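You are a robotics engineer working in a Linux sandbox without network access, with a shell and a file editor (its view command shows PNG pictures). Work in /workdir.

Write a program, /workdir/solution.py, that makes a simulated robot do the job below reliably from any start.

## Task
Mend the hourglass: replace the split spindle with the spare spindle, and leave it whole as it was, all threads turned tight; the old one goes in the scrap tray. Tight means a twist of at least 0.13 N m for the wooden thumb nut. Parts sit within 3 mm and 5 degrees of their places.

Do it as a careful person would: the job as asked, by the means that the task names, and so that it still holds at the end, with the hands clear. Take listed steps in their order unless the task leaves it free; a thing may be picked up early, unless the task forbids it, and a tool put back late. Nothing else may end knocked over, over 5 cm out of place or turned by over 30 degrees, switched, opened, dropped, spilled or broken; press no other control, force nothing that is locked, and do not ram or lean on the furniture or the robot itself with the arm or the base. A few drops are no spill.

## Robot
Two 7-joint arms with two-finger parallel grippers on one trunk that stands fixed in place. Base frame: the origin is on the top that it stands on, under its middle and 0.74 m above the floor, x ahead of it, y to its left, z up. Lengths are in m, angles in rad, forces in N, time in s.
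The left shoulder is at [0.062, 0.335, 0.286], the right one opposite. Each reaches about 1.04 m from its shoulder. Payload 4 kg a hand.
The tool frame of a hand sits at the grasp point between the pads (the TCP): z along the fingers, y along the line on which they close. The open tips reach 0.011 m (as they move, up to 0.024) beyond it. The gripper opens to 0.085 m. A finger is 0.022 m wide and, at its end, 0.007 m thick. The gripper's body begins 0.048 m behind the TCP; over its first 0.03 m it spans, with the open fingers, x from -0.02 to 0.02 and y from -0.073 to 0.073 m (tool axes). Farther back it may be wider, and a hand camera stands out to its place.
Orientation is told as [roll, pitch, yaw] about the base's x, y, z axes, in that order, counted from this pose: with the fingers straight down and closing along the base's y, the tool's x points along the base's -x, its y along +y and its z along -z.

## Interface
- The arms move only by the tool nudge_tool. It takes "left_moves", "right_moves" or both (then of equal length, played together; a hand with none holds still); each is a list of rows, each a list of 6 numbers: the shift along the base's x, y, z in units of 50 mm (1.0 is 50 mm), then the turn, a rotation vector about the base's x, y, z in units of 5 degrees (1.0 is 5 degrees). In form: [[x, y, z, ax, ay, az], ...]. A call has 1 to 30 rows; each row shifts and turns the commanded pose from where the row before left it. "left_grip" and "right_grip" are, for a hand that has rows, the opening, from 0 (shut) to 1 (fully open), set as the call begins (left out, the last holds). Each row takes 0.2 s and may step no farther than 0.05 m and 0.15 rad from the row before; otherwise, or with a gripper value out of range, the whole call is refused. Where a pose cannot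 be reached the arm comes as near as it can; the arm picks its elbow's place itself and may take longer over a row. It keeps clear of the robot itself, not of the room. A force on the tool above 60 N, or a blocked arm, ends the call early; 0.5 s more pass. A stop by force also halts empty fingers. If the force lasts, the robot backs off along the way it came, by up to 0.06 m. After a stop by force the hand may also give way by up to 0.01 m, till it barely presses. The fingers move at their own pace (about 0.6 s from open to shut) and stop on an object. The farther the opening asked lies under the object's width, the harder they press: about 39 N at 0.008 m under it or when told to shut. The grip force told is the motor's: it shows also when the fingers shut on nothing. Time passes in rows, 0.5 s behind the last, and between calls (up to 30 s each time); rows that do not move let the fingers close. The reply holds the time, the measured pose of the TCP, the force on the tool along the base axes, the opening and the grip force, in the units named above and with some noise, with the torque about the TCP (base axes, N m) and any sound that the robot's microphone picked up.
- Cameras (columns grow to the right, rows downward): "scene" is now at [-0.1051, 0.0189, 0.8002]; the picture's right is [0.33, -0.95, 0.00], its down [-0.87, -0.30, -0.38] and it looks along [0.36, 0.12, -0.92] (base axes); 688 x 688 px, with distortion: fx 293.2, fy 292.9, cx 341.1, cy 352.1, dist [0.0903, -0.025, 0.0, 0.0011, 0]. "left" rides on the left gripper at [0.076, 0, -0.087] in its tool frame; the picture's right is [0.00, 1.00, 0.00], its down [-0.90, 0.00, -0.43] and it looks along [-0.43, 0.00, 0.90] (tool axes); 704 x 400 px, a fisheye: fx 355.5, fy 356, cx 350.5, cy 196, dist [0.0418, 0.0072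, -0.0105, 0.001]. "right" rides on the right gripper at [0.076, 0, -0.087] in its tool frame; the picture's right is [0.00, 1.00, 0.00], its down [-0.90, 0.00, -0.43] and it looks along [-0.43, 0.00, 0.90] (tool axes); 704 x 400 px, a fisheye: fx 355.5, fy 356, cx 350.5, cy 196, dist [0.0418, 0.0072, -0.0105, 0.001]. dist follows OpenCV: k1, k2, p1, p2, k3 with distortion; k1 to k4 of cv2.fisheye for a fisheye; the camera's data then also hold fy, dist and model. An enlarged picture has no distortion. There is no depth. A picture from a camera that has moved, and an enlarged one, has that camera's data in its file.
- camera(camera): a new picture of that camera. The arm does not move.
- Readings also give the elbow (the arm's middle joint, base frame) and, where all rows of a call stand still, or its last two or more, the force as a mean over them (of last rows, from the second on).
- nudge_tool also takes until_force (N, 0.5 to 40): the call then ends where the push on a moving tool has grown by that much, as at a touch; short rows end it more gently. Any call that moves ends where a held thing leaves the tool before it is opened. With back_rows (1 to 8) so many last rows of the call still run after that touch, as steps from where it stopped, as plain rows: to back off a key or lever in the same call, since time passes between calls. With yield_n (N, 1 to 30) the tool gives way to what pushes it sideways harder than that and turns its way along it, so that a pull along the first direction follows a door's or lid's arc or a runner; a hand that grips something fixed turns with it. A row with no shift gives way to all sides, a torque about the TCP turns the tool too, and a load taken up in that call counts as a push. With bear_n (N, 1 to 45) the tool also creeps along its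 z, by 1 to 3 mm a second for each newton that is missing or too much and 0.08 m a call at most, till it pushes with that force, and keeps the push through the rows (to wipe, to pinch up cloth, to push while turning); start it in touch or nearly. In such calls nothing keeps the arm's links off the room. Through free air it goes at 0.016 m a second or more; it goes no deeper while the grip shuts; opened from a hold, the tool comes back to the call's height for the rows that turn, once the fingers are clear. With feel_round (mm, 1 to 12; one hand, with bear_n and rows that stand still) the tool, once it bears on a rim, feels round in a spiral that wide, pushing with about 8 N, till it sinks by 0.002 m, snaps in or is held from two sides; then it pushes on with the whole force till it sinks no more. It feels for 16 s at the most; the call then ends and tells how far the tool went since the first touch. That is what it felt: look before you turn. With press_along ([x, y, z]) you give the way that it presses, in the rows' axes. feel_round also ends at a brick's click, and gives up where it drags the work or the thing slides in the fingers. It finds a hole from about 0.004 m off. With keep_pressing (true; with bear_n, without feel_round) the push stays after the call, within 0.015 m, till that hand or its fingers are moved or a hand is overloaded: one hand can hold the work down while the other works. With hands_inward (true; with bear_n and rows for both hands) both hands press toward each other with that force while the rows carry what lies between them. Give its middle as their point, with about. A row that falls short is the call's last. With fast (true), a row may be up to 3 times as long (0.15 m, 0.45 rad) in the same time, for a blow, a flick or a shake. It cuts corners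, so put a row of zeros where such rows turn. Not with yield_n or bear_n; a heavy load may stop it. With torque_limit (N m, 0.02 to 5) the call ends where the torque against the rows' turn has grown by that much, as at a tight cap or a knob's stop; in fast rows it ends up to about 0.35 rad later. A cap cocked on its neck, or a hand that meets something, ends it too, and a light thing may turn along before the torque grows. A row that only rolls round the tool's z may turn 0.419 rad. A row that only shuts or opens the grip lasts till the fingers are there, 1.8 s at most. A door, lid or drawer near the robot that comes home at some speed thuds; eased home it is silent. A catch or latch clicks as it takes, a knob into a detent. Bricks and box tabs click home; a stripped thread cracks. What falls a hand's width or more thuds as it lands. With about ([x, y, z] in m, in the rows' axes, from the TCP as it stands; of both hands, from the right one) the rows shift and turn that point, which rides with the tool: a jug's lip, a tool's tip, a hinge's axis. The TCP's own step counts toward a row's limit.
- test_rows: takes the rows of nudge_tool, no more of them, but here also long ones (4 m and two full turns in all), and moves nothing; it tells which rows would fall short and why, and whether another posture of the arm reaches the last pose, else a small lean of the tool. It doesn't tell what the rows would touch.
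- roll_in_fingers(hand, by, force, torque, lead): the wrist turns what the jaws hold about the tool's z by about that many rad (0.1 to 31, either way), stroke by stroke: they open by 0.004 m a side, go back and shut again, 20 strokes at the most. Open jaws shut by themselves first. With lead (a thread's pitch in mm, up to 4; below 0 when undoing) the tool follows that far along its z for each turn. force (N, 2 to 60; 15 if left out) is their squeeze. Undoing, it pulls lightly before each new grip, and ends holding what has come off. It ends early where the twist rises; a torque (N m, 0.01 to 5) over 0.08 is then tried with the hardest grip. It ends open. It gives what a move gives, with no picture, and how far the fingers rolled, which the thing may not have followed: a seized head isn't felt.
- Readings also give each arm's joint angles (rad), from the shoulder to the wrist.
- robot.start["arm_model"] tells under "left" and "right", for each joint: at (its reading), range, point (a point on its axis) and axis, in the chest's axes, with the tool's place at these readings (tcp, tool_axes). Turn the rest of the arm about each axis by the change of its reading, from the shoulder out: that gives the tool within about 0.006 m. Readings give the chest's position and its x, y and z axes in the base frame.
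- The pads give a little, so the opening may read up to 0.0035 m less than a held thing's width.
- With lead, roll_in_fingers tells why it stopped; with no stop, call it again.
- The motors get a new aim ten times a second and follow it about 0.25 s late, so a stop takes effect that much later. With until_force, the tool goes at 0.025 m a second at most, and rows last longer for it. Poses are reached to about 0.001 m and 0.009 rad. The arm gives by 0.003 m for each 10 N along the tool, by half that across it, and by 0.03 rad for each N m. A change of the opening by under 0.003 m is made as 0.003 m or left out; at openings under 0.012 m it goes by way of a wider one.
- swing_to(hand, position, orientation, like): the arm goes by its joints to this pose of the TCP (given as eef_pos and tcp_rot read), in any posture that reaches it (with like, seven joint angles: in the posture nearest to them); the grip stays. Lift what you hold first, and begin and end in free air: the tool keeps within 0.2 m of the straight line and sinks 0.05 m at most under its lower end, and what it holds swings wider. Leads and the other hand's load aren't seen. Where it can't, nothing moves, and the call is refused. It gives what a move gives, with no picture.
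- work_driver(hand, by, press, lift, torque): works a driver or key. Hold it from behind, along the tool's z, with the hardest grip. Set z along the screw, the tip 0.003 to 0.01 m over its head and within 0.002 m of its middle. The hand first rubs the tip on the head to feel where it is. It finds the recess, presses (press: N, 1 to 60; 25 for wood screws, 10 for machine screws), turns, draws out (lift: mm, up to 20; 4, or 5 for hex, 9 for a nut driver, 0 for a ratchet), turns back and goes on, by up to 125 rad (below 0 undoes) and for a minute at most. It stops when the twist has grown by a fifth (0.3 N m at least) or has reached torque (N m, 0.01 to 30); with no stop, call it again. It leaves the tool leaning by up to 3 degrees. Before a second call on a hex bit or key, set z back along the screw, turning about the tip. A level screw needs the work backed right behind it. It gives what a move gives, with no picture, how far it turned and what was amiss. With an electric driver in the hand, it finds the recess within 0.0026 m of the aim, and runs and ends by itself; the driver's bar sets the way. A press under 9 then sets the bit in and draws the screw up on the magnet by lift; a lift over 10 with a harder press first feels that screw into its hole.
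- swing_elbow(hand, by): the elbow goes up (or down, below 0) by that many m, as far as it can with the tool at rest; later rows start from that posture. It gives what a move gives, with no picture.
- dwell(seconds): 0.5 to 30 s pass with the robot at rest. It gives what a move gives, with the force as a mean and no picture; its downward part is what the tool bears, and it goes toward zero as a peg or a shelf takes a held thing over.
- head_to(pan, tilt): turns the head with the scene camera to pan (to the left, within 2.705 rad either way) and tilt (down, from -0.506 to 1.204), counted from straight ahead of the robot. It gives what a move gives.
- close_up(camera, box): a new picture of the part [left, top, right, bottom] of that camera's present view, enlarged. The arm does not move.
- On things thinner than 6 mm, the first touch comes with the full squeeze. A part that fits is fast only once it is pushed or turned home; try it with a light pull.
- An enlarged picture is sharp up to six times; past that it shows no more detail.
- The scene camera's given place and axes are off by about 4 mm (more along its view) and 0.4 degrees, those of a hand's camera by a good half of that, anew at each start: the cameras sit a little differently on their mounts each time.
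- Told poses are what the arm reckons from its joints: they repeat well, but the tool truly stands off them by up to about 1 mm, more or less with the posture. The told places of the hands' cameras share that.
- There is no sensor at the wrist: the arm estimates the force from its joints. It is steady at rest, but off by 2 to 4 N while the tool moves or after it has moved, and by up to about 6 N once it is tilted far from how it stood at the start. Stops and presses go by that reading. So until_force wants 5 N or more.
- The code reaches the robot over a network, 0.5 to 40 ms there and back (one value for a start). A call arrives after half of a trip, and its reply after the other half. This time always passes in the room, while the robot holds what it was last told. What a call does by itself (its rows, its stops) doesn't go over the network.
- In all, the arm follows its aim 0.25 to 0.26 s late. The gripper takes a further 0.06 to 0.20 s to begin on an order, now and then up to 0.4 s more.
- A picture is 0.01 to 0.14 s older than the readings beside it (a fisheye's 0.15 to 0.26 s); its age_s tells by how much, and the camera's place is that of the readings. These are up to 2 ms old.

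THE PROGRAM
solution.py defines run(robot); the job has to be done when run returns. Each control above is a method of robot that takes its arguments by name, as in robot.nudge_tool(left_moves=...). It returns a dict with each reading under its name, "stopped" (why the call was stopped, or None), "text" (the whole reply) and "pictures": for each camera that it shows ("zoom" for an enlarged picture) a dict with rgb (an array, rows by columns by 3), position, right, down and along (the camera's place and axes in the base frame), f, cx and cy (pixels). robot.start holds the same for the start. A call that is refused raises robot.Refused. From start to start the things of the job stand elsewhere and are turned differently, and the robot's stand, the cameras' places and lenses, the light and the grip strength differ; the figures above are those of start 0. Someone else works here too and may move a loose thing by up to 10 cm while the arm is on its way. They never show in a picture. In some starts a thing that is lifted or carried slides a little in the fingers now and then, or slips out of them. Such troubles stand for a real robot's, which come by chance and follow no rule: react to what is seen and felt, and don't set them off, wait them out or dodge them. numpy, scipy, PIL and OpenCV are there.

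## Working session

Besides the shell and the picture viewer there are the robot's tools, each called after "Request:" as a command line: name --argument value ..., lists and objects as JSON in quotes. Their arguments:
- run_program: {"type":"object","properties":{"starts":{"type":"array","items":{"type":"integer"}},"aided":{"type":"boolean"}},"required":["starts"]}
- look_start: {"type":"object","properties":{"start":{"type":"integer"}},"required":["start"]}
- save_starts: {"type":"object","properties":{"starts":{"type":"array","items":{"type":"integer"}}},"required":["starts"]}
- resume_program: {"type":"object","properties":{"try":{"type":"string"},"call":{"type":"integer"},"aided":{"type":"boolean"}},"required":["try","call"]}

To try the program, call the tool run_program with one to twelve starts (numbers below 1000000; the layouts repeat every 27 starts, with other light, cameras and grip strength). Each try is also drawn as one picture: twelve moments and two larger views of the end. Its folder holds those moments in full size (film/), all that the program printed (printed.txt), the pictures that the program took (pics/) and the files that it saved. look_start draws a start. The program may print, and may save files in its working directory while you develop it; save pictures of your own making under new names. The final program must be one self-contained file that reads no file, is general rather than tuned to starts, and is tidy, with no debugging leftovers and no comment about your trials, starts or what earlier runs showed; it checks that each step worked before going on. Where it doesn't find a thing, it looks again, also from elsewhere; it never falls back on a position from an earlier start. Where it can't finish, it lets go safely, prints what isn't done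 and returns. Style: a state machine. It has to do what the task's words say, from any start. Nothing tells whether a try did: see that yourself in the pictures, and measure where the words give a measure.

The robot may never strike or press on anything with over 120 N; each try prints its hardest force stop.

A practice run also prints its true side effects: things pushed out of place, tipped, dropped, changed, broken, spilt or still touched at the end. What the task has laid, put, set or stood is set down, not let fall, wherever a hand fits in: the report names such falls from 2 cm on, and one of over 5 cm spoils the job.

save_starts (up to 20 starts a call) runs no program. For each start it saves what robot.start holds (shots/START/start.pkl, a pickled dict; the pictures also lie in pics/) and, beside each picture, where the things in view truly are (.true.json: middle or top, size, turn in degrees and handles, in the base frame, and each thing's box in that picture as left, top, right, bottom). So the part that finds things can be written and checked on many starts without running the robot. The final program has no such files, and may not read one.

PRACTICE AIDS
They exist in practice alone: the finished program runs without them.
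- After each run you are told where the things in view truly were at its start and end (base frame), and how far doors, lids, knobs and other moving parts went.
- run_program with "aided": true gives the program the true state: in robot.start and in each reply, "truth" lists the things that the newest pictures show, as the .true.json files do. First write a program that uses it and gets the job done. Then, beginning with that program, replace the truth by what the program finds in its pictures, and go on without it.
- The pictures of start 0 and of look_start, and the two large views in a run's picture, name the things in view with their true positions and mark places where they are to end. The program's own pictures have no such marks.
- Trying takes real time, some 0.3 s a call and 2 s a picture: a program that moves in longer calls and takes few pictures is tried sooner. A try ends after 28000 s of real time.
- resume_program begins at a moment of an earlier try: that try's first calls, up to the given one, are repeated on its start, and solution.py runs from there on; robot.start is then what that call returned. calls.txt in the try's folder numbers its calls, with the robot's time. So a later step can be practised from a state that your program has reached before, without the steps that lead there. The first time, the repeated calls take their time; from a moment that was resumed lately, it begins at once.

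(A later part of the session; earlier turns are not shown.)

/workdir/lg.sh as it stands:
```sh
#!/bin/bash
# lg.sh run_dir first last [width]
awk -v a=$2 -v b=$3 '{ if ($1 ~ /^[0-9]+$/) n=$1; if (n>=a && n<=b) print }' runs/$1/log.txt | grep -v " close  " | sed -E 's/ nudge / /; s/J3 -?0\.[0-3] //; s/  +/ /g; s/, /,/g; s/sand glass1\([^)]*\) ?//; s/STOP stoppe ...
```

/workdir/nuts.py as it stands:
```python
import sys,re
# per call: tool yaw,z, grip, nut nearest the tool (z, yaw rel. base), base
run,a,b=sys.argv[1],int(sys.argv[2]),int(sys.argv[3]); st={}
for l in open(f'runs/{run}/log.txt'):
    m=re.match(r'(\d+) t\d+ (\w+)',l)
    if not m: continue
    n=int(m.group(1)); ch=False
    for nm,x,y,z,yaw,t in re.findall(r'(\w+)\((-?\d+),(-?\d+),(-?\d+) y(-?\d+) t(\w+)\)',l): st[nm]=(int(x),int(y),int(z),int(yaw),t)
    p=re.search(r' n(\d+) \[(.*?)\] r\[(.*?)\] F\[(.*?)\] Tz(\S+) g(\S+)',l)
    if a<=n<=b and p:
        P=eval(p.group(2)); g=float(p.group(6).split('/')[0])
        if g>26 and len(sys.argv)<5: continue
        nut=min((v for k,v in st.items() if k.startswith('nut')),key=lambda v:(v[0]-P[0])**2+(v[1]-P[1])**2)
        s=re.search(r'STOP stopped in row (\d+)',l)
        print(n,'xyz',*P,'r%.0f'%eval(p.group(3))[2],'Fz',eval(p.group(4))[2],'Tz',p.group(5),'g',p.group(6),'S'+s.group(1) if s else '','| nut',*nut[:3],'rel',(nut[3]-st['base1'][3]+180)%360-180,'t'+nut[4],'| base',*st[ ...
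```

View /workdir/pics/a.png

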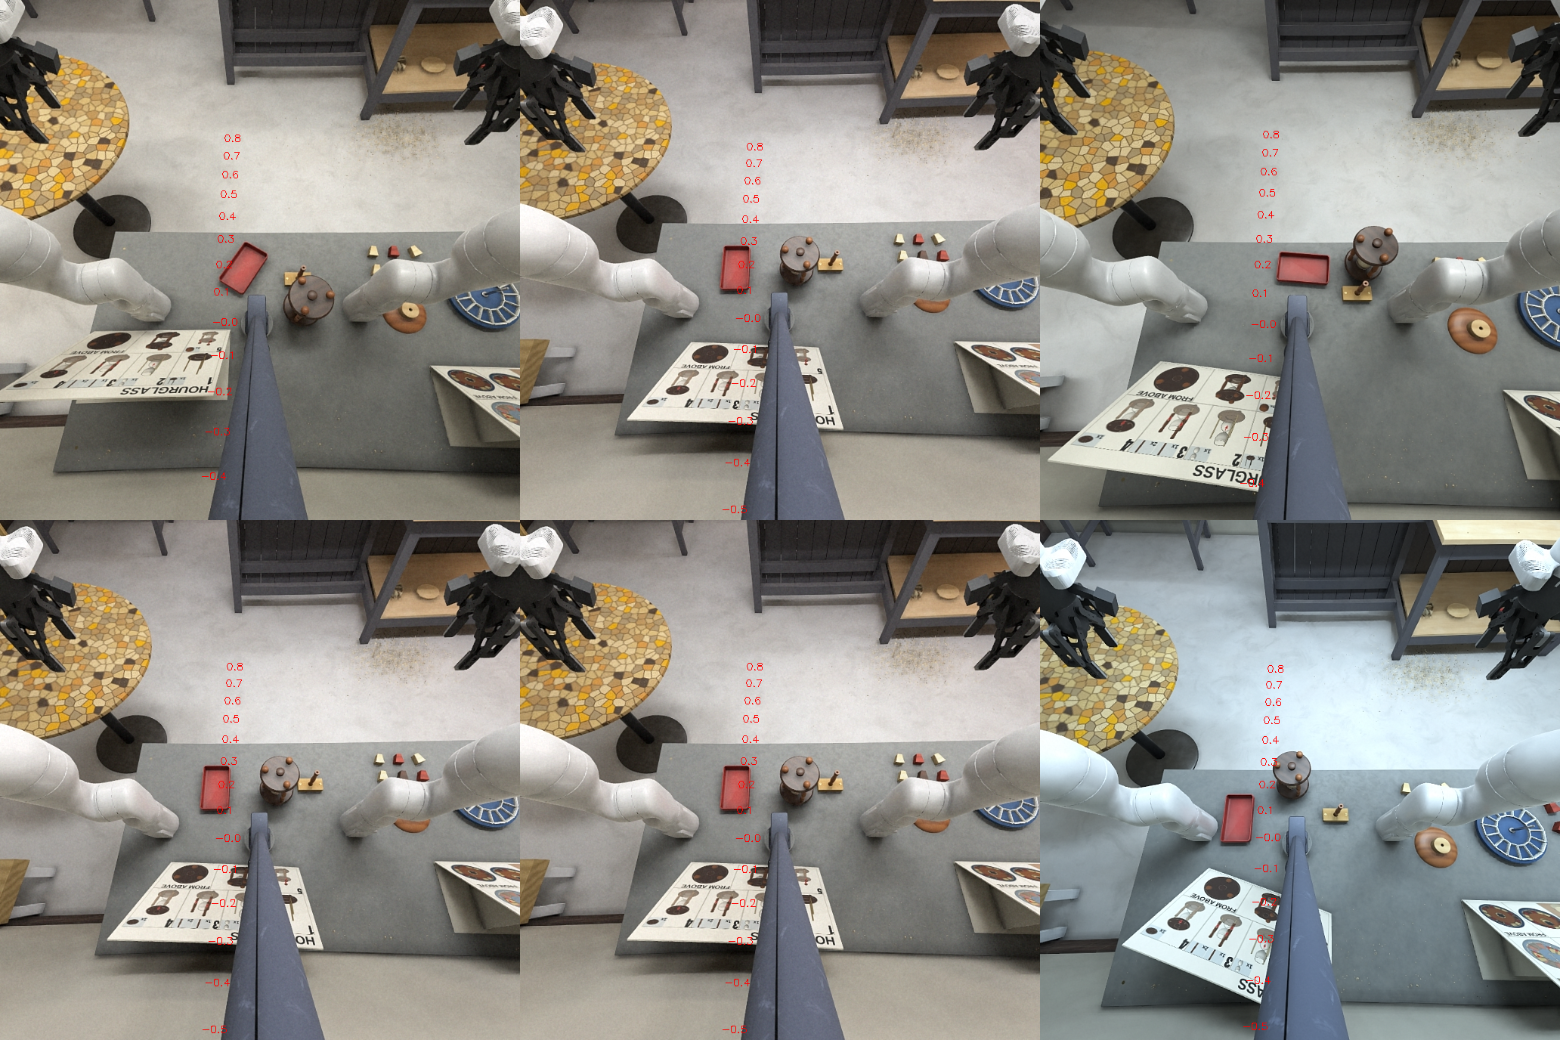

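```bash
cd /workdir; ./lg.sh 017_start57 247 263 190; ./lg.sh 017_start57 303 322 250
```

```text
247 l n1 [105.6,-210.1,251.6] r[179.9] F[0.7,-0.5,1.2] Tz-0.1 g14.3/19
 ~ find_tray 0.89 [108.5,-208.0,0.0]
 > see_tray [108.5,-208.0,0.0]
249 l n13 [135.6,-207.7,121.3] r[-0.1,-40.0,-180.0] F[0.9,0.3,3.0] Tz-0.11 g14.3/18 | split1(92,-208,68 y90 t40)
250 l n3 [135.7,-207.9,109.1] r[-0.1,-40.0,-179.9] F[0.3,-0.7,3.4] Tz-0.09 g14.3/19 | split1(92,-208,56 y90 t40)
251 l n3 [143.5,-208.1,102.4] r[0.0,-35.2,179.9] F[0.8,-0.1,3.2] Tz-0.06 g14.3/19 | split1(97,-208,51 y90 t45) scrap tray2(107,-210,15 y0 t0)
252 l n3 [149.8,-207.6,94.1] r[0.1,-30.1,180.0] F[0.7,-0.3,4.4] Tz-0.04 g14.3/18 | split1(102,-208,47 y90 t52)
253 l n3 [154.9,-207.7,85.5] r[0.2,-25.3,179.9] F[0.0,-0.3,3.4] Tz-0.05 g14.3/19 | split1(106,-208,42 y90 t59)
254 l n3 [159.8,-207.5,75.6] r[0.2,-20.3,180.0] F[1.0,-1.4,2.3] Tz-0.01 g14.3/20 | split1(109,-208,36 y90 t65) scrap tray2(106,-210,15 y0 t0)
255 l n3 [162.7,-207.4,65.5] r[0.2,-15.0,179.9] F[0.0,-0.6,2.7] Tz-0.09 g14.3/18 | split1(112,-208,30 y90 t71)
256 l n3 [165.2,-207.8,55.4] r[0.3,-10.1,180.0] F[-0.3,0.8,3.0] Tz-0.01 g14.3/19 | split1(115,-208,25 y90 t77)
257 l n3 [166.2,-207.3,44.3] r[-0.2,-5.2,-180.0] F[0.7,-1.0,3.7] Tz-0.04 g14.3/20 | split1(117,-208,18 y90 t83) scrap tray2(105,-210,15 y0 t0)
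258 l n3 [166.2,-207.1,32.1] r[179.9] F[1.0,-1.7,2.4] Tz-0.01 g14.3/19 | split1(119,-207,12 y90 t89)
259 l n2 [166.2,-207.9,32.3] r[179.9] F[0.8,-0.2,1.4] Tz-0.07 g27.5/0 | split1(119,-210,11 y90 t90)
260 l n6 [166.5,-207.5,161.3] r[179.9] F[1.1,-0.2,0.1] Tz-0.14 g27.5/0
261 l n5 [126.0,-209.7,222.9] r[179.9] F[0.8,0.1,1.1] Tz-0.11 g85.3/0 STOP stopped in row 5 (left hand): the arm was blocked (arm near the other arm); the commanded pose is now the measured 
!! scrap the left arm was stopped (stopped in row 5 (left hand): the arm was blocked (arm near the other arm); the commanded pose is now the measured one)
== recover 261 t772
262 l n1 [126.4,-209.3,221.0] r[179.9] F[0.5,-0.2,1.4] Tz-0.05 g85.3/0 ['stops so far: 1']
263 l n6 [127.1,-209.0,348.5] r[180.0] F[0.3,-1.5,1.4] Tz-0.08 g85.3/0 ['stops so far: 1']
 ~ find_hourglass 0.77 [175.4,-8.6,3210.9]
 ~ match_outlines [0.83 0.83 0.96] 
 > see_hourglass [175.4,-8.7,3210.5]
304 r n6 [175.1,-6.2,350.5] r[-110.5] F[0.1,2.0,-0.3] Tz-0.07 g85.3/0 ['stops so far: 1']
305 swing r n0 [234.0,162.1,349.5] r[-109.5] F[-0.8,1.5,1.1] Tz0.03 g85.3/0 ['stops so far: 1']
306 r n13 [234.0,161.9,77.6] r[-109.4] F[0.6,0.6,0.9] Tz0.07 g85.3/0 ['stops so far: 1']
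307 r n1 [234.1,162.0,78.1] r[-109.4] F[0.5,0.5,0.9] Tz0.07 g85.3/0 ['stops so far: 1']
 ~ match_outlines [0.73 0.77] 
 ~ match_outlines [0.75 0.83 0.73 0.81 0.69 0.69] 
 ~ fit_outlines [0.62 0.81 0.77 0.75 0.62 0.9 0.75 0.85] 
 > see_lying_top [233.6,161.8,3215.1] 
309 r n2 [234.1,162.0,78.1] r[-109.4] F[0.6,0.6,0.9] Tz0.08 g40.5/0 ['stops so far: 1']
310 r n2 [234.1,162.0,78.1] r[-109.4] F[0.6,0.5,0.9] Tz0.08 g40.5/0 ['stops so far: 1']
311 r n5 [233.0,161.5,46.1] r[-109.4] F[1.2,1.7,1.7] Tz0.12 g40.5/0 ['stops so far: 1']
312 r n2 [233.9,162.2,43.9] r[-109.4] F[0.0,0.1,4.7] Tz0.12 g40.5/0 ['stops so far: 1']
313 r n2 [233.7,161.3,43.2] r[-109.4] F[0.6,-0.4,3.8] Tz0.1 g40.5/0 ['stops so far: 1']
314 r n2 [232.6,162.2,42.0] r[-109.4] F[1.0,-0.6,4.2] Tz0.12 g40.5/0 ['stops so far: 1']
315 r n2 [234.3,161.4,41.0] r[-109.4] F[0.6,0.3,2.2] Tz0.01 g40.5/0 ['stops so far: 1']
 > line_up miss [ 0.72 -0.39] tip [0 0 0] aim off [ 0.4 -0.2 -0.5]
316 r n2 [234.2,162.3,42.1] r[-109.5] F[0.3,1.4,5.3] Tz0.04 g26.5/31 ['stops so far: 1'] | top1(234,164,16 y34 t0)
317 r n8 [233.6,161.4,61.7] r[-109.4] F[-0.9,-0.8,-1.1] Tz-0.19 g26.5/30 uf=12 ['stops so far: 1'] | top1(234,163,35 y34 t0)
318 r n15 [234.3,161.9,162.6] r[-109.5] F[-0.9,0.0,0.5] Tz-0.02 g0.0/22 STOP stopped in row 4 (right hand): the held thing left the tool; the commanded pose is now the measured one ['stops so far: 1','stopped in row 4 (right hand): the held thing lef
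!! fit_top the right arm was stopped (stopped in row 4 (right hand): the held thing left the tool; the commanded pose is now the measured one)
== recover 318 t874
319 l n1 [330.0,400.0,450.0] r[91.4] F[0.3,-1.5,1.0] Tz-0.08 g85.3/0 ['stops so far: 1']
320 r n1 [234.4,162.0,162.5] r[-109.4] F[-0.5,0.4,-0.1] Tz-0.05 g0.0/21 ['stops so far: 1']
321 r n8 [233.8,161.8,350.3] r[-109.5] F[1.3,-1.1,0.4] Tz-0.06 g0.0/21 ['stops so far: 1']
== survey 321 t878
322 swing r n0 [329.9,-399.9,450.7] r[-91.5] F[1.0,1.3,0.5] Tz-0.11 g0.0/21 ['stops so far: 1']
```

```bash
cd /workdir; ./lg.sh 017_start76 251 264 250;  ./lg.sh 017_start76 276 296 220
```

```text
251 l n6 [233.0,-30.1,350.4] r[106.6] F[1.6,0.0,-0.9] Tz-0.12 g85.2/0
252 swing l n0 [41.3,-138.4,349.9] r[99.4] F[2.4,2.1,-0.9] Tz-0.14 g85.2/0
253 l n13 [41.8,-137.9,77.7] r[99.4] F[0.1,-0.7,-0.1] Tz-0.09 g85.2/0 | pale segment1(187,-460,11 y173 t0)
254 l n1 [41.8,-138.1,78.1] r[99.4] F[0.1,-0.8,-0.2] Tz-0.11 g85.2/0
 ~ match_outlines [0.81 0.69] 
 ~ match_outlines [0.83 0.85 0.58 0.83 0.67 0.94] 
 ~ fit_outlines [0.77 0.71 0.81 0.85 0.69 0.83 0.77 0.9 ] 
 > see_lying_top [42.5,-137.5,51.6] 
256 l n2 [41.8,-138.1,78.0] r[99.4] F[0.0,-0.7,-0.2] Tz-0.08 g40.5/0
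257 l n2 [42.6,-136.8,78.0] r[99.4] F[-0.4,-0.6,-0.8] Tz-0.08 g40.5/0
258 l n5 [42.9,-137.8,46.7] r[99.4] F[0.5,0.2,1.7] Tz-0.05 g40.5/0
259 l n2 [42.8,-137.6,44.4] r[99.4] F[0.7,-0.2,0.5] Tz-0.02 g40.5/0
260 l n2 [42.8,-137.8,41.1] r[99.4] F[-0.3,1.2,-0.2] Tz-0.02 g40.5/0
 > line_up miss [ 0.32 -0.25] tip [0 0 0] aim off [ 0.5 -0. -0.4]
261 l n2 [42.9,-137.8,41.2] r[99.4] F[-0.2,1.6,0.1] Tz-0.04 g26.1/30 | top1(43,-139,16 y93 t0)
262 l n8 [42.6,-137.7,57.0] r[99.4] F[0.6,1.2,-1.5] Tz-0.07 g0.0/22 uf=12 STOP stopped in row 6 (left hand): the held thing left the tool; the commanded pose is now the measured one ['stopped in row 6 (left hand): the held thing left the tool; the co
!! fit_top the left arm was stopped (stopped in row 6 (left hand): the held thing left the tool; the commanded pose is now the measured one)
== recover 262 t817
263 l n1 [42.5,-137.8,56.9] r[99.4] F[0.6,1.1,-1.6] Tz-0.06 g0.0/22
264 l n11 [42.5,-137.3,350.4] r[99.4] F[1.2,0.8,-0.1] Tz0.0 g0.0/22 | pale segment1(257,-460,11 y172 t0)
276 l n13 [42.2,-137.1,77.7] r[99.4] F[-0.2,0.8,1.6] Tz0.04 g85.2/0 | pale segment1(187,-460,11 y173 t0)
277 l n1 [42.2,-137.3,78.1] r[99.4] F[-0.2,0.8,1.5] Tz0.03 g85.2/0
 ~ match_outlines [0.77 0.65] 
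 ~ match_outlines [0.79 0.94 0.67 0.9 0.88 0.9 ] 
 ~ fit_outlines [0.71 0.69 0.79 0.83 0.75 1. 0.75 0.96] 
 > see_lying_top [43.1,-137.7,22.8] 
279 l n2 [42.2,-137.3,78.1] r[99.4] F[-0.1,1.0,1.6] Tz0.04 g39.9/0
280 l n2 [43.4,-138.6,78.0] r[99.4] F[0.2,0.8,0.6] Tz0.0 g39.6/0
281 l n5 [43.4,-137.5,46.5] r[99.4] F[0.0,0.6,1.0] Tz0.01 g39.6/0
282 l n2 [43.4,-136.6,41.0] r[99.4] F[-0.4,0.1,0.0] Tz0.09 g39.6/0
 > line_up miss [0.31 1.08] tip [0 0 0] aim off [ 0.3 0.7 -0.5]
283 l n2 [43.2,-136.7,41.2] r[99.4] F[-0.3,0.4,-0.4] Tz0.09 g26.1/29
284 l n8 [43.0,-137.3,61.9] r[99.4] F[0.9,1.2,-2.2] Tz-0.08 g26.1/30 uf=12 | top1(43,-140,36 y91 t0)
285 l n16 [235.3,-28.0,235.5] r[108.7] F[-0.3,0.5,-0.1] Tz-0.07 g26.1/30 | top1(236,-30,210 y101 t0) pale segment1(257,-460,11 y172 t0)
286 l n2 [234.8,-28.6,249.3] r[108.7] F[1.5,1.9,-1.5] Tz-0.09 g26.1/30 | top1(236,-31,224 y101 t0)
287 l n2 [235.1,-27.4,250.1] r[108.2] F[1.8,0.5,-1.8] Tz-0.04 g26.1/30 | top1(236,-30,224 y100 t0)
288 l n4 [235.1,-27.6,222.5] r[108.6] F[-0.5,1.1,-0.8] Tz0.01 g26.1/30 | top1(236,-30,197 y100 t0)
289 l n2 [235.4,-27.9,217.7] r[108.5] F[0.7,0.9,0.9] Tz0.0 g26.1/30 | top1(236,-30,192 y100 t0)
 > line_up miss [ 0.36 -0.13] tip [ 0.9 0. 41.2] aim off [-0.1 0.4 0.2]
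290 l n22 [234.8,-27.9,195.7] r[108.5] F[-0.5,2.2,-0.2] Tz0.05 g26.1/30 uf=5 | cherry1(205,6,87 y99 t0) top1(236,-30,170 y100 t0)
291 l n16 [234.6,-27.9,188.4] r[108.5] F[0.8,1.2,0.4] Tz0.03 g26.1/30 uf=5 STOP12 force | top1(235,-31,163 y100 t0)
292 l n2 [234.6,-27.9,188.3] r[108.5] F[0.7,0.9,0.1] Tz0.03 g39.9/0
293 l n3 [234.7,-28.1,224.9] r[108.4] F[1.8,1.9,-1.5] Tz-0.06 g39.9/0
294 l n4 [234.8,-28.1,224.7] r[108.5] F[1.8,2.0,-1.5] Tz-0.04 g85.2/0
295 l n1 [234.8,-28.1,224.7] r[108.5] F[1.7,1.9,-1.5] Tz-0.05 g85.2/0
 ~ find_hourglass 0.86 [236.0,-28.7,181.7]
 ~ match_outlines [0.84 0.8 0.76] 
 > see_hourglass [235.8,-28.9,180.3]
== steady 296 t877
```

```bash
cd /workdir; ./lg.sh 017_start79 266 294 200 | cut -c1-170 | sed "s/\['stops so far: 1'\]//"; grep -o "top1([^)]*)" runs/017_start79/log.txt | tail -22 | tr '\n' ' '; echo; ./lg.sh 017_start57 322 334 200 | grep -v "^[0-9]* [lr] n" | sed "s/\['stops so far: 1'\]//"; ls runs | grep 014 | tr '\n' ' '
```

```text
266 r n1 [162.3,-26.2,225.0] r[-108.4] F[0.2,3.5,-1.2] Tz0.01 g85.1/0 
 ~ find_hourglass 0.82 [161.3,-24.7,487.8]
 ~ match_outlines [0.96 0.75 0.92] 
 > see_hourglass [160.9,-25.0,487.7]
268 r n6 [162.0,-26.6,350.0] r[-108.4] F[-1.3,1.8,-1.3] Tz-0.03 g85.1/0 
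269 swing r n0 [222.2,198.2,349.9] r[-106.9] F[-0.3,-0.3,-0.7] Tz0.04 g85.1/0 
270 r n13 [222.0,197.4,77.8] r[-106.9] F[1.8,0.4,0.5] Tz0.0 g85.1/0  | top1(275,182,16 y-121 t0)
271 r n1 [222.0,197.5,78.3] r[-106.9] F[1.8,0.4,0.5] Tz0.0 g85.1/0 
 ~ match_outlines [0.02 0.21] 
 ~ match_outlines [0.12 0. 0. 0.12 0.27 0.15] 
 ~ fit_outlines [0.02 0.29 0.12 0.04 0. 0.15 0.23 0.15] 
 ~ match_outlines [0.15 0.1 0. 0. 0.02 0.1 ] 
 ~ fit_outlines [0.02 0.27 0.08 0.12 0. 0. 0.02 0.12] 
 ~ match_outlines [0.12 0.02 0. 0.1 0.27 0.15] 
 ~ fit_outlines [0.02 0.27 0.1 0.04 0.02 0.15 0.25 0.15] 
 ~ match_outlines [0.31 0.35 0. 0. 0.4 0.19] 
 ~ fit_outlines [0.02 0.25 0.25 0.29 0. 0. 0.29 0.15] 
 ~ match_outlines [0.42 0.4 0.04 0. 0.02 0.02] 
 ~ fit_outlines [0.02 0.27 0.42 0.4 0.02 0. 0. 0. ] 
 ~ match_outlines [0.17 0.48 0. 0. 0.25 0.33] 
 ~ fit_outlines [0.02 0.17 0.23 0.54 0. 0. 0.29 0.33] 
 ~ match_outlines [0.17 0.23 0.04 0. 0. 0. ] 
 ~ fit_outlines [0.02 0.21 0.25 0.08 0. 0. 0. 0. ] 
 ~ match_outlines [0.12 0.04 0. 0. 0.46 0.23] 
 ~ fit_outlines [0.02 0.27 0.15 0.02 0. 0. 0.48 0.4 ] 
273 r n2 [218.8,188.8,90.1] r[-106.9] F[-0.1,0.6,-2.0] Tz-0.18 g85.1/0 
274 r n1 [219.0,187.9,89.8] r[-106.9] F[0.2,0.6,-2.5] Tz-0.23 g85.1/0 
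 ~ match_outlines [0.06 0.25] 
 ~ match_outlines [0.02 0. 0. 0. 0.21 0.15] 
 ~ fit_outlines [0.08 0.19 0.02 0. 0. 0. 0.25 0.12] 
 ~ match_outlines [0.23 0.04 0. 0.04 0.19 0.15] 
 ~ fit_outlines [0.04 0.23 0.15 0.04 0. 0.02 0.19 0.1 ] 
 ~ match_outlines [0.04 0. 0. 0. 0.23 0.19] 
 ~ fit_outlines [0.08 0.23 0.02 0. 0. 0. 0.23 0.19] 
 ~ match_outlines [0.21 0.29 0. 0. 0.19 0.4 ] 
 ~ fit_outlines [0.04 0.23 0.23 0.44 0.02 0. 0.17 0.29] 
 ~ match_outlines [0.23 0.38 0.02 0.06 0. 0. ] 
 ~ fit_outlines [0.08 0.19 0.19 0.4 0.02 0.06 0. 0. ] 
 ~ match_outlines [0.29 0.17 0. 0. 0.25 0.33] 
 ~ fit_outlines [0.06 0.19 0.27 0.21 0. 0. 0.29 0.35] 
 ~ match_outlines [0.17 0.19 0.02 0.02 0. 0. ] 
 ~ fit_outlines [0.06 0.21 0.27 0.25 0.02 0. 0. 0. ] 
 ~ match_outlines [0.06 0. 0. 0. 0.46 0.19] 
 ~ fit_outlines [0.06 0.1 0.02 0. 0. 0. 0.44 0.23] 
276 r n2 [224.1,205.2,107.8] r[-106.9] F[0.4,-1.9,-2.0] Tz-0.11 g85.1/0 
277 r n1 [224.1,205.4,108.2] r[-106.9] F[0.4,-1.9,-2.2] Tz-0.06 g85.1/0 
 ~ match_outlines [0.08 0.19] 
 ~ match_outlines [0.02 0.06 0. 0. 0.21 0.17] 
 ~ fit_outlines [0.12 0.19 0.02 0.08 0. 0. 0.23 0.17] 
 ~ match_outlines [0.06 0.25 0. 0. 0.23 0.15] 
 ~ fit_outlines [0.08 0.21 0.02 0.19 0. 0. 0.23 0.1 ] 
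 ~ match_outlines [0.02 0.08 0. 0. 0.19 0.12] 
 ~ fit_outlines [0.1 0.23 0.04 0.06 0. 0. 0.23 0.17] 
 ~ match_outlines [0.04 0.35 0. 0. 0.1 0.12] 
 ~ fit_outlines [0.1 0.23 0.04 0.35 0. 0. 0.1 0.17] 
 ~ match_outlines [0.31 0.44 0.1 0.04 0. 0. ] 
 ~ fit_outlines [0.06 0.21 0.35 0.48 0.08 0.06 0. 0. ] 
 ~ match_outlines [0.17 0.27 0. 0. 0.04 0.06] 
 ~ fit_outlines [0.08 0.17 0.17 0.27 0. 0. 0.08 0.06] 
 ~ match_outlines [0.29 0.08 0.02 0. 0. 0. ] 
 ~ fit_outlines [0.08 0.21 0.27 0.23 0.02 0. 0. 0. ] 
 ~ match_outlines [0.17 0.15 0. 0. 0.31 0.27] 
 ~ fit_outlines [0.08 0.19 0.1 0.15 0. 0. 0.4 0.08] 
!! fit_top the top is not where it was
== recover 278 t829
279 l n1 [329.9,399.5,449.7] r[91.4] F[-0.8,0.4,-0.8] Tz0.01 g85.1/0 
280 r n1 [224.1,205.3,108.1] r[-106.9] F[0.7,-1.9,-2.2] Tz-0.07 g85.1/0 
281 r n10 [223.9,205.1,350.6] r[-106.9] F[0.8,1.4,-0.6] Tz-0.13 g85.1/0 
== survey 281 t834
282 swing r n0 [329.8,-400.4,450.5] r[-91.1] F[2.1,3.9,-1.0] Tz0.06 g85.1/0 
283 head_ 
284 camer
 ~ find_hourglass 0.34 [158.9,-24.0,487.7]
 ~ find_tray 0.9 [107.0,-210.0,0.0]
 ~ find_lying_top 1.0 [270.0,182.0]
 ~ find_lying_nut 0.54 [17.8,101.7]
 ~ find_lying_nut 0.47 [247.3,-149.5]
 ~ find_lying_nut 0.53 [234.9,90.0]
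== fit_top 285 t840
286 swing r n0 [160.6,-25.0,349.9] r[-101.9] F[1.2,2.0,-1.2] Tz-0.12 g85.1/0 
287 r n8 [161.2,-25.3,224.8] r[-102.0] F[0.4,1.6,-1.1] Tz-0.08 g85.1/0 
288 r n1 [161.2,-25.3,224.8] r[-102.0] F[0.3,1.6,-1.2] Tz-0.08 g85.1/0 
 ~ find_hourglass 0.83 [160.9,-24.3,487.7]
 ~ match_outlines [0.67 0.64 0.83] 
 > see_hourglass [161.1,-24.8,487.4]
290 r n6 [160.5,-25.6,350.5] r[-102.0] F[-0.5,2.2,-2.7] Tz-0.11 g85.1/0 
291 swing r n0 [270.0,181.8,349.4] r[-101.0] F[0.2,0.9,-1.0] Tz0.09 g85.1/0 
292 r n13 [270.2,181.6,77.7] r[-101.0] F[-0.2,0.5,1.1] Tz0.09 g85.1/0 
293 r n1 [270.2,181.6,78.0] r[-101.0] F[-0.1,0.6,0.9] Tz0.1 g85.1/0 
 ~ match_outlines [0.75 0.69] 
 ~ match_outlines [0.69 0.79 0.67 0.88 0.52 0.83] 
 ~ fit_outlines [0.67 0.67 0.71 0.83 0.79 0.98 0.65 0.94] 
 > see_lying_top [276.0,181.4,509.2] 
top1(159,-24,163 y-123 t0) top1(159,-24,163 y-124 t0) top1(159,-23,163 y-124 t0) top1(159,-24,163 y-124 t0) top1(159,-23,162 y-125 t0) top1(159,-24,162 y-125 t0) top1(159,-24,162 y-126 t0) top1(159,-24,163 y-126 t0) top1(160,-24,162 y-126 t0) top1(159,-24,163 y-126 t0) top1(160,-24,162 y-126 t0) top1(159,-24,163 y-126 t0) top1(160,-24,162 y-126 t0) top1(160,-24,163 y-126 t0) top1(160,-24,162 y-127 t0) top1(160,-24,163 y-126 t0) top1(160,-24,162 y-127 t0) top1(159,-24,163 y-126 t0) top1(160,-24,162 y-127 t0) top1(160,-24,163 y-127 t0) top1(160,-24,162 y-127 t0) top1(161,-24,162 y-127 t0) 
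322 swing r n0 [329.9,-399.9,450.7] r[-91.5] F[1.0,1.3,0.5] Tz-0.11 g0.0/21 
323 head_ 
324 camer
 ~ find_hourglass 0.37 [174.9,-7.7,3210.5]
 ~ find_tray 0.89 [103.0,-211.2,0.0]
 ~ find_lying_top 1.0 [233.6,161.8]
 ~ find_lying_nut 0.62 [16.6,103.7]
 ~ find_lying_nut 0.58 [246.4,-140.0]
 ~ find_lying_nut 0.59 [28.0,175.3]
== fit_top 325 t884
326 swing r n0 [175.5,-8.1,349.9] r[-109.5] F[3.0,-1.0,2.4] Tz0.29 g0.0/21 
 ~ find_hourglass 0.75 [175.4,-8.7,3210.5]
 ~ match_outlines [0.8 0.96 0.76] 
 > see_hourglass [175.5,-8.7,3211.5]
331 swing r n0 [233.5,162.5,349.2] r[-109.5] F[0.7,-0.9,1.4] Tz-0.03 g85.3/0 
 ~ match_outlines [0.79 0.67] 
 ~ match_outlines [0.85 0.75 0.77 0.79 0.69 0.81] 
 ~ fit_outlines [0.77 0.71 0.81 0.79 0.69 0.83 0.83 0.79] 
 > see_lying_top [232.6,159.8,3201.1] 
014_start0 014_start11 014_start14 014_start15 014_start20 014_start23 014_start26 014_start3 
```

```bash
cd /workdir; S="s/\['stops so far: [0-9]'\]//"; ./lg.sh 017_start57 406 428 170 | sed "$S" | grep -v "^[0-9]* [lr] n1 "; echo; ./lg.sh 017_start76 312 326 200 | sed "$S"| grep -v "^[0-9]* [lr] n1 "; python3 nuts.py 017_start76 326 352 | cut -c1-150; ./lg.sh 017_start76 342 350 330
```

```text
406 r n2 [129.4,-10.3,188.7] r[24.5] F[1.6,-0.4,1.2] Tz-0.01 g32.6/0 J3 -0.5  | top1(175,-8,163 y33 t0)
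407 r n3 [128.8,-9.7,225.2] r[24.5] F[0.0,1.9,0.6] Tz-0.2 g32.6/0 J3 -0.6 
== screw_on 407 t1135
408 r n6 [129.4,-10.4,350.5] r[24.5] F[0.4,0.8,0.8] Tz-0.19 g32.6/0 J3 -0.6 
409 swing r n0 [16.3,103.4,350.1] r[-104.6] F[2.1,-1.7,1.2] Tz0.08 g32.6/0 
410 r n13 [16.9,103.5,61.6] r[-104.6] F[0.6,1.3,0.7] Tz-0.01 g32.6/0  | nut3(-40,115,11 y-14 t0) pale segment1(-7,410,11 y-8 t0) pale segment2(63,410,1
 ~ match_outlines [0.1] 
413 r n2 [13.9,93.8,74.2] r[-104.6] F[2.0,2.1,0.7] Tz-0.15 g32.6/0 
 ~ match_outlines [0.1] 
416 r n2 [18.8,111.3,91.7] r[-104.6] F[1.3,1.0,1.6] Tz-0.06 g32.6/0 
 ~ match_outlines [0.1] 
!! screw_on the nut is not where it was
== recover 418 t1152
420 r n10 [19.2,110.7,350.5] r[-104.6] F[-0.5,-0.5,0.4] Tz0.01 g32.6/0  | pale segment1(63,410,11 y-7 t0) pale segment2(-7,410,11 y-8 t0)
== let_go 420 t1155
421 swing r n0 [330.2,-400.1,450.0] r[-91.5] F[1.4,2.9,-0.3] Tz0.04 g32.6/0 
422 l n2 [200.0,41.7,84.8] r[-0.1,-43.9,-121.7] F[0.0,-1.9,2.1] Tz-0.11 g28.6/0 J3 -0.4  | top1(175,-8,162 y33 t0)
423 l n5 [211.6,60.7,107.9] r[0.0,-43.9,-121.7] F[0.5,-2.0,1.2] Tz-0.25 g28.6/0 
424 l n12 [232.8,95.2,350.4] r[0.0,-43.8,-121.7] F[0.0,-1.2,1.7] Tz-0.2 g28.6/0 
425 swing l n0 [330.2,399.9,450.0] r[91.4] F[0.0,-2.2,1.1] Tz-0.18 g28.6/0 
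== survey 425 t1177
426 head_ 
427 camer
 ~ find_hourglass 0.48 [176.8,-7.3,3179.2]
 ~ find_tray 0.89 [103.0,-211.2,0.0]
 ~ find_lying_nut 0.62 [-41.9,115.7]
 ~ find_lying_nut 0.54 [246.4,-140.0]
== steady 428 t1178

312 r n2 [124.8,65.9,62.0] r[-99.8] F[0.3,1.4,-2.3] Tz0.08 g33.6/0
313 r n5 [124.4,65.3,32.0] r[-99.8] F[-1.2,-0.9,-0.1] Tz0.0 g33.6/0
314 r n2 [124.8,65.1,27.2] r[-99.8] F[-0.7,-0.2,-0.7] Tz-0.16 g33.6/0 | top1(235,-31,163 y100 t0)
 > line_up miss [ 0.16 -0.44] tip [0 0 0] aim off [ 0.2 -0.5 0.2]
315 r n2 [124.7,65.2,27.2] r[-99.8] F[-0.3,-0.8,-0.9] Tz-0.15 g21.3/30 | top1(235,-30,163 y100 t0) nut1(125,66,11 y176 t0)
316 r n8 [124.7,65.3,47.1] r[-99.8] F[-0.9,-0.7,-0.8] Tz-0.21 g21.3/29 uf=12 | top1(235,-31,163 y100 t0) nut1(125,65,31 y176 t0)
317 r n28 [204.9,6.1,235.2] r[38.7] F[-0.3,-0.1,-0.9] Tz-0.04 g21.3/30 J3 -0.4 | nut1(205,6,220 y-45 t0)
318 r n2 [204.5,6.2,235.3] r[38.7] F[-0.2,-0.3,-0.6] Tz-0.05 g21.3/30 J3 -0.4 | top1(235,-30,163 y100 t0) nut1(204,6,220 y-45 t0)
 ~ match_outlines [0.84] 
 ~ match_outlines [0.79] 
 > see_part_and_rod [203.3,5.3] [0.8,0.7,27.0] 
321 r n2 [204.5,5.4,235.5] r[38.7] F[-1.1,0.2,-1.5] Tz0.01 g21.3/30 J3 -0.4 | nut1(204,5,220 y-45 t0)
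322 r n4 [204.4,5.4,208.3] r[38.7] F[0.9,-2.5,-1.8] Tz-0.19 g21.3/30 J3 -0.4 | nut1(204,5,192 y-45 t0)
323 r n2 [204.6,5.8,203.3] r[38.7] F[1.9,-0.6,-0.5] Tz-0.18 g21.3/30 J3 -0.4 | nut1(205,6,188 y-45 t0)
 > line_up miss [0.22 0.56] tip [ 0.8 0.7 27. ] aim off [0.8 0.9 0.3]
324 r n12 [204.2,5.8,193.9] r[38.7] F[-0.3,-1.8,-0.5] Tz-0.01 g21.3/30 J3 -0.4 uf=5 STOP12 force | cherry1(204,6,87 y98 t0) nut1(204,6,178 y-45 t0)
325 r n2 [204.1,5.8,193.8] r[38.7] F[-0.3,-1.6,-0.8] Tz-0.02 g33.9/0 J3 -0.4 | cherry2(218,-74,87 y100 t0)
326 r n2 [204.2,5.6,199.3] r[38.7] F[0.8,-1.2,-2.2] Tz0.02 g33.9/0 J3 -0.4
329 xyz 203.7 3.9 193.4 r110 Fz -0.1 Tz 0.02 g 21.3/18  | nut 203 5 177 rel -76 t0 | base 234 -30 101 t0 top 163 
331 xyz 203.8 4.7 193.1 r110 Fz 0.8 Tz 0.03 g 21.3/18  | nut 203 6 176 rel -6 t0 | base 234 -30 101 t0 top 163 
333 xyz 203.1 4.5 192.1 r110 Fz -2.1 Tz -0.02 g 21.3/17  | nut 203 5 176 rel 65 t0 | base 234 -30 101 t0 top 163 
335 xyz 203.2 4.4 191.1 r110 Fz -0.8 Tz 0.04 g 20.7/18  | nut 203 5 175 rel 136 t0 | base 234 -30 101 t0 top 163 
337 xyz 203.5 4.8 190.7 r110 Fz -1.6 Tz 0.07 g 20.7/18  | nut 203 6 175 rel -151 t0 | base 234 -30 100 t0 top 163 
339 xyz 203.0 4.7 190.6 r110 Fz -2.4 Tz 0.11 g 21.3/17  | nut 203 5 174 rel -80 t0 | base 234 -30 100 t0 top 163 
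341 xyz 203.6 4.5 189.6 r110 Fz -1.4 Tz 0.01 g 20.7/18  | nut 203 5 173 rel -9 t0 | base 234 -30 101 t0 top 163 
345 xyz 205.3 13.2 193.2 r-114 Fz -1.1 Tz -0.05 g 0.0/25  | nut 241 49 173 rel -168 t0 | base 241 2 60 t0 top 163 ["['fingers rolled: 3.438', 'strokes
347 xyz 205.7 13.5 189.1 r39 Fz -1.3 Tz 0.0 g 0.0/24  | nut 242 49 173 rel -168 t0 | base 242 2 60 t0 top 163 ["['fingers rolled: 0.0', 'strokes: 0', 
349 xyz 205.7 13.5 189.1 r39 Fz -1.1 Tz 0.0 g 0.0/24  | nut 242 49 173 rel -168 t0 | base 242 2 60 t0 top 163 ["['fingers rolled: 0.0', 'strokes: 0', 
351 xyz 205.7 13.5 189.1 r39 Fz -1.2 Tz -0.01 g 0.0/24  | nut 242 49 173 rel -168 t0 | base 242 2 60 t0 top 163 ["['fingers rolled: 0.0', 'strokes: 0'
342 r n29 [203.3,5.0,189.6] r[38.7] F[0.4,-1.7,-0.7] Tz0.03 g33.9/0 J3 -0.5 | cherry1(204,6,87 y99 t0) nut1(204,5,173 y92 t0)
343 roll_ r n0 [204.6,5.4,189.6] r[-58.4] F[1.1,-1.4,0.3] Tz0.02 g32.4/0 STOP the twist at the wrist rose to the torque asked for ['fingers rolled: 2.548','strokes: 4','stopped: the twist at the wrist rose to the torque asked for'] | base1(234,-30,86 y100 t0) cherry1(204,6,87 y98 t0) cherry2(218,-74,87 y100 t0) top1(234,-30,163 
344 r n11 [204.4,6.1,189.1] r[38.5] F[-0.5,-1.0,-0.4] Tz0.04 g32.4/0 J3 -0.6 | cherry1(204,7,87 y98 t0) cherry2(218,-74,87 y99 t0)
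345 roll_ r n0 [205.3,13.2,193.2] r[-113.9] F[-0.3,0.3,-1.1] Tz-0.05 g0.0/25 STOP the grip shut on nothing ['fingers rolled: 3.438','strokes: 3','stopped: the grip shut on nothing'] | base1(241,2,86 y60 t0) cherry1(241,49,87 y58 t0) cherry2(201,-22,87 y60 t0) spare1(282,-22,87 y78 t0) top1(241,2,163 y60 t0) nut1(241,49,173 y-108
346 r n17 [205.7,13.5,189.1] r[38.8] F[0.5,-0.5,-1.3] Tz0.0 g33.9/0 J3 -0.7 | base1(242,2,86 y60 t0) cherry1(242,49,87 y58 t0) spare1(282,-21,87 y78 t0) top1(242,2,163 y60 t0) nut1(242,49,173 y-108 t0)
347 roll_ r n0 [205.7,13.5,189.1] r[38.7] F[0.5,-0.5,-1.3] Tz0.0 g0.0/24 J3 -0.7 STOP the jaws are shut,and hold nothing ['fingers rolled: 0.0','strokes: 0','stopped: the jaws are shut,and hold nothing']
348 r n3 [205.7,13.5,189.1] r[38.7] F[0.6,-0.6,-1.1] Tz-0.01 g33.9/0 J3 -0.7 | spare1(282,-22,87 y78 t0)
349 roll_ r n0 [205.7,13.5,189.1] r[38.7] F[0.6,-0.4,-1.1] Tz0.0 g0.0/24 J3 -0.7 STOP the jaws are shut,and hold nothing ['fingers rolled: 0.0','strokes: 0','stopped: the jaws are shut,and hold nothing']
350 r n3 [205.7,13.5,189.1] r[38.7] F[0.7,-0.6,-1.3] Tz-0.01 g33.9/0 J3 -0.7
```

```bash
cd /workdir; for r in 57 79 76; do echo == $r; python3 nuts.py 017_start$r 300 520 all | grep -B1 "rolled" | grep -v "^--" | sed -E "s/\[\"\['fingers rolled: /R/; s/', 'strokes: / s/; s/', 'stop[^ ]* / /; s/xyz//; s/ t0//g; s/top 16.//; s/the twist at the wrist//" | cut -c1-150 | grep -v "R0.0 " | head -${N:-24}; done 2>&1 | head -70
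```

```text
== 57
402  129.0 -12.4 189.6 r50 Fz -0.7 Tz -0.17 g 34.0/0  | nut 128 -12 173 rel -3 | base 175 -8 34  ["['stops so far: 1']"]
403  129.4 -10.6 189.0 r-6 Fz -0.1 Tz 0.11 g 32.0/0  | nut 128 -11 173 rel -165 | base 175 -8 34  ["['stops so far: 1', 'fingers rolled: 2.775 s4  ros
404  129.3 -10.2 189.1 r50 Fz -0.2 Tz -0.04 g 34.7/0  | nut 128 -11 173 rel -165 | base 175 -8 34  ["['stops so far: 1']"]
405  129.4 -10.3 188.7 r24 Fz 1.1 Tz -0.02 g 32.6/0  | nut 128 -10 173 rel -169 | base 175 -8 33  ["['stops so far: 1', 'fingers rolled: 0.384 s2  ros
489  127.2 -5.3 189.4 r50 Fz 1.8 Tz -0.03 g 34.0/0  | nut 128 -6 173 rel 136 | base 175 -6 150  ["['stops so far: 1']"]
490  126.5 -5.2 188.4 r-83 Fz 1.1 Tz -0.09 g 32.0/0  | nut 126 -3 173 rel -32 | base 173 -5 148  ["['stops so far: 1', 'fingers rolled: 3.944 s5  rose
491  126.9 -5.4 189.2 r51 Fz 1.4 Tz -0.28 g 34.7/0  | nut 126 -3 173 rel -32 | base 173 -5 148  ["['stops so far: 1']"]
492  125.7 -1.9 187.9 r149 Fz 0.5 Tz -0.16 g 32.0/0  | nut 125 -1 173 rel -35 | base 172 -4 147  ["['stops so far: 1', 'fingers rolled: 4.503 s3']"]
493  125.8 -1.4 189.8 r50 Fz -0.2 Tz -0.16 g 35.4/0  | nut 125 -2 173 rel -35 | base 172 -4 147  ["['stops so far: 1']"]
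494  125.3 -1.7 188.8 r19 Fz -0.3 Tz -0.03 g 32.0/0  | nut 125 -1 173 rel -34 | base 172 -4 146  ["['stops so far: 1', 'fingers rolled: 0.506 s2  rose
495  125.3 -1.8 189.2 r51 Fz 1.6 Tz 0.03 g 34.7/0  | nut 125 -1 173 rel -34 | base 172 -4 146  ["['stops so far: 1']"]
496  121.7 3.9 188.5 r143 Fz 1.8 Tz -0.27 g 32.3/0  | nut 123 3 173 rel -35 | base 170 -3 143  ["['stops so far: 1', 'fingers rolled: 4.503 s4']"]
497  121.5 4.2 188.1 r50 Fz 0.8 Tz 0.28 g 35.4/0  | nut 123 3 173 rel -35 | base 170 -3 143  ["['stops so far: 1']"]
498  122.2 3.5 188.1 r48 Fz 1.9 Tz 0.13 g 32.0/0  | nut 122 5 173 rel -36 | base 169 -2 142  ["['stops so far: 1', 'fingers rolled: 0.017 s2  rose to 
499  122.2 3.6 188.7 r50 Fz -0.1 Tz 0.06 g 34.7/0  | nut 123 5 173 rel -36 | base 169 -2 142  ["['stops so far: 1']"]
500  122.9 5.2 188.3 r48 Fz -0.5 Tz -0.02 g 32.0/0  | nut 122 5 173 rel -35 | base 169 -2 141  ["['stops so far: 1', 'fingers rolled: 0.716 s2  rose t
== 79
365  120.8 0.0 190.0 r51 Fz -1.3 Tz -0.2 g 34.0/0  | nut 120 1 173 rel 11 | base 159 -24 -122  ["['stops so far: 1']"]
366  120.2 2.4 190.0 r-20 Fz -0.9 Tz -0.05 g 32.0/0  | nut 120 3 173 rel -163 | base 159 -24 -124  ["['stops so far: 1', 'fingers rolled: 2.915 s4  ro
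367  121.1 2.6 189.7 r52 Fz -1.2 Tz -0.2 g 34.7/0  | nut 120 3 173 rel -163 | base 159 -24 -124  ["['stops so far: 1']"]
368  120.8 3.3 189.1 r49 Fz -1.3 Tz -0.01 g 32.0/0  | nut 120 3 173 rel -169 | base 159 -23 -124  ["['stops so far: 1', 'fingers rolled: 0.035 s2  ros
409  156.0 -69.8 189.9 r41 Fz -2.3 Tz 0.06 g 34.0/0  | nut 156 -71 173 rel 2 | base 159 -24 -124  ["['stops so far: 1']"]
410  155.2 -70.4 188.8 r-92 Fz -0.3 Tz 0.11 g 31.7/0  | nut 155 -70 173 rel -164 | base 159 -23 -125  ["['stops so far: 1', 'fingers rolled: 3.037 s3 
411  154.9 -70.3 188.7 r41 Fz -1.0 Tz 0.05 g 34.7/0  | nut 155 -70 173 rel -164 | base 159 -23 -125  ["['stops so far: 1']"]
412  155.3 -70.4 188.5 r14 Fz -2.7 Tz 0.02 g 32.0/0  | nut 155 -70 173 rel -167 | base 159 -23 -125  ["['stops so far: 1', 'fingers rolled: 0.384 s2  
469  202.7 -5.8 189.7 r-95 Fz -1.8 Tz 0.28 g 33.7/0  | nut 203 -5 173 rel -11 | base 160 -24 -126  ["['stops so far: 1']"]
470  203.3 -4.7 188.7 r146 Fz -0.8 Tz 0.21 g 32.0/0  | nut 204 -5 173 rel -175 | base 160 -24 -127  ["['stops so far: 1', 'fingers rolled: 2.793 s3  r
471  203.8 -4.6 189.0 r-95 Fz -0.3 Tz -0.05 g 34.7/0  | nut 204 -5 173 rel -175 | base 160 -24 -127  ["['stops so far: 1']"]
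472  204.0 -4.7 189.0 r-109 Fz -0.9 Tz 0.08 g 31.7/0  | nut 204 -5 173 rel -179 | base 161 -24 -127  ["['stops so far: 1', 'fingers rolled: 0.192 s2  
== 76
342  203.3 5.0 189.6 r39 Fz -0.7 Tz 0.03 g 33.9/0  | nut 204 5 173 rel -9 | base 234 -30 101  
343  204.6 5.4 189.6 r-58 Fz 0.3 Tz 0.02 g 32.4/0  | nut 204 6 173 rel -162 | base 234 -30 100  R2.548 s4  rose to the torque asked for']"]
344  204.4 6.1 189.1 r38 Fz -0.4 Tz 0.04 g 32.4/0  | nut 204 6 173 rel -162 | base 234 -30 100  
345  205.3 13.2 193.2 r-114 Fz -1.1 Tz -0.05 g 0.0/25  | nut 241 49 173 rel -168 | base 241 2 60  R3.438 s3 the grip shut on nothing']"]
346  205.7 13.5 189.1 r39 Fz -1.3 Tz 0.0 g 33.9/0  | nut 242 49 173 rel -168 | base 242 2 60  
348  205.7 13.5 189.1 r39 Fz -1.1 Tz -0.01 g 33.9/0  | nut 242 49 173 rel -168 | base 242 2 60  
350  205.7 13.5 189.1 r39 Fz -1.3 Tz -0.01 g 33.9/0  | nut 242 49 173 rel -168 | base 242 2 60  
352  205.7 13.5 189.1 r39 Fz -1.3 Tz -0.01 g 33.9/0  | nut 242 49 173 rel -168 | base 242 2 60  
354  205.8 13.4 189.0 r38 Fz 0.8 Tz 0.06 g 33.9/0  | nut 242 49 173 rel -168 | base 242 2 60  
356  205.7 13.6 188.9 r39 Fz -0.8 Tz 0.08 g 33.9/0  | nut 242 49 173 rel -168 | base 242 2 60  
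358  205.7 13.6 188.9 r39 Fz -0.7 Tz 0.08 g 33.9/0  | nut 242 49 173 rel -168 | base 242 2 60  
360  205.6 13.6 188.8 r39 Fz -1.0 Tz 0.09 g 33.9/0  | nut 242 49 173 rel -168 | base 242 2 60  
362  205.6 13.6 188.8 r39 Fz -0.8 Tz 0.07 g 33.9/0  | nut 242 49 173 rel -168 | base 242 2 60  
422  242.0 51.0 190.0 r-85 Fz 0.1 Tz 0.01 g 33.6/0  | nut 247 53 173 rel -169 | base 244 6 56  
423  243.3 50.6 190.4 r-98 Fz -0.9 Tz 0.06 g 32.7/0  | nut 244 51 173 rel -172 | base 242 4 58  R0.192 s2  rose to the torque asked for']"]
424  244.0 51.1 188.7 r-85 Fz -0.2 Tz 0.01 g 32.7/0  | nut 244 51 173 rel -172 | base 242 4 58  
425  244.5 51.0 188.4 r-100 Fz -1.0 Tz 0.05 g 32.1/0  | nut 244 52 173 rel -173 | base 243 5 58  R0.192 s2  rose to the torque asked for']"]
```

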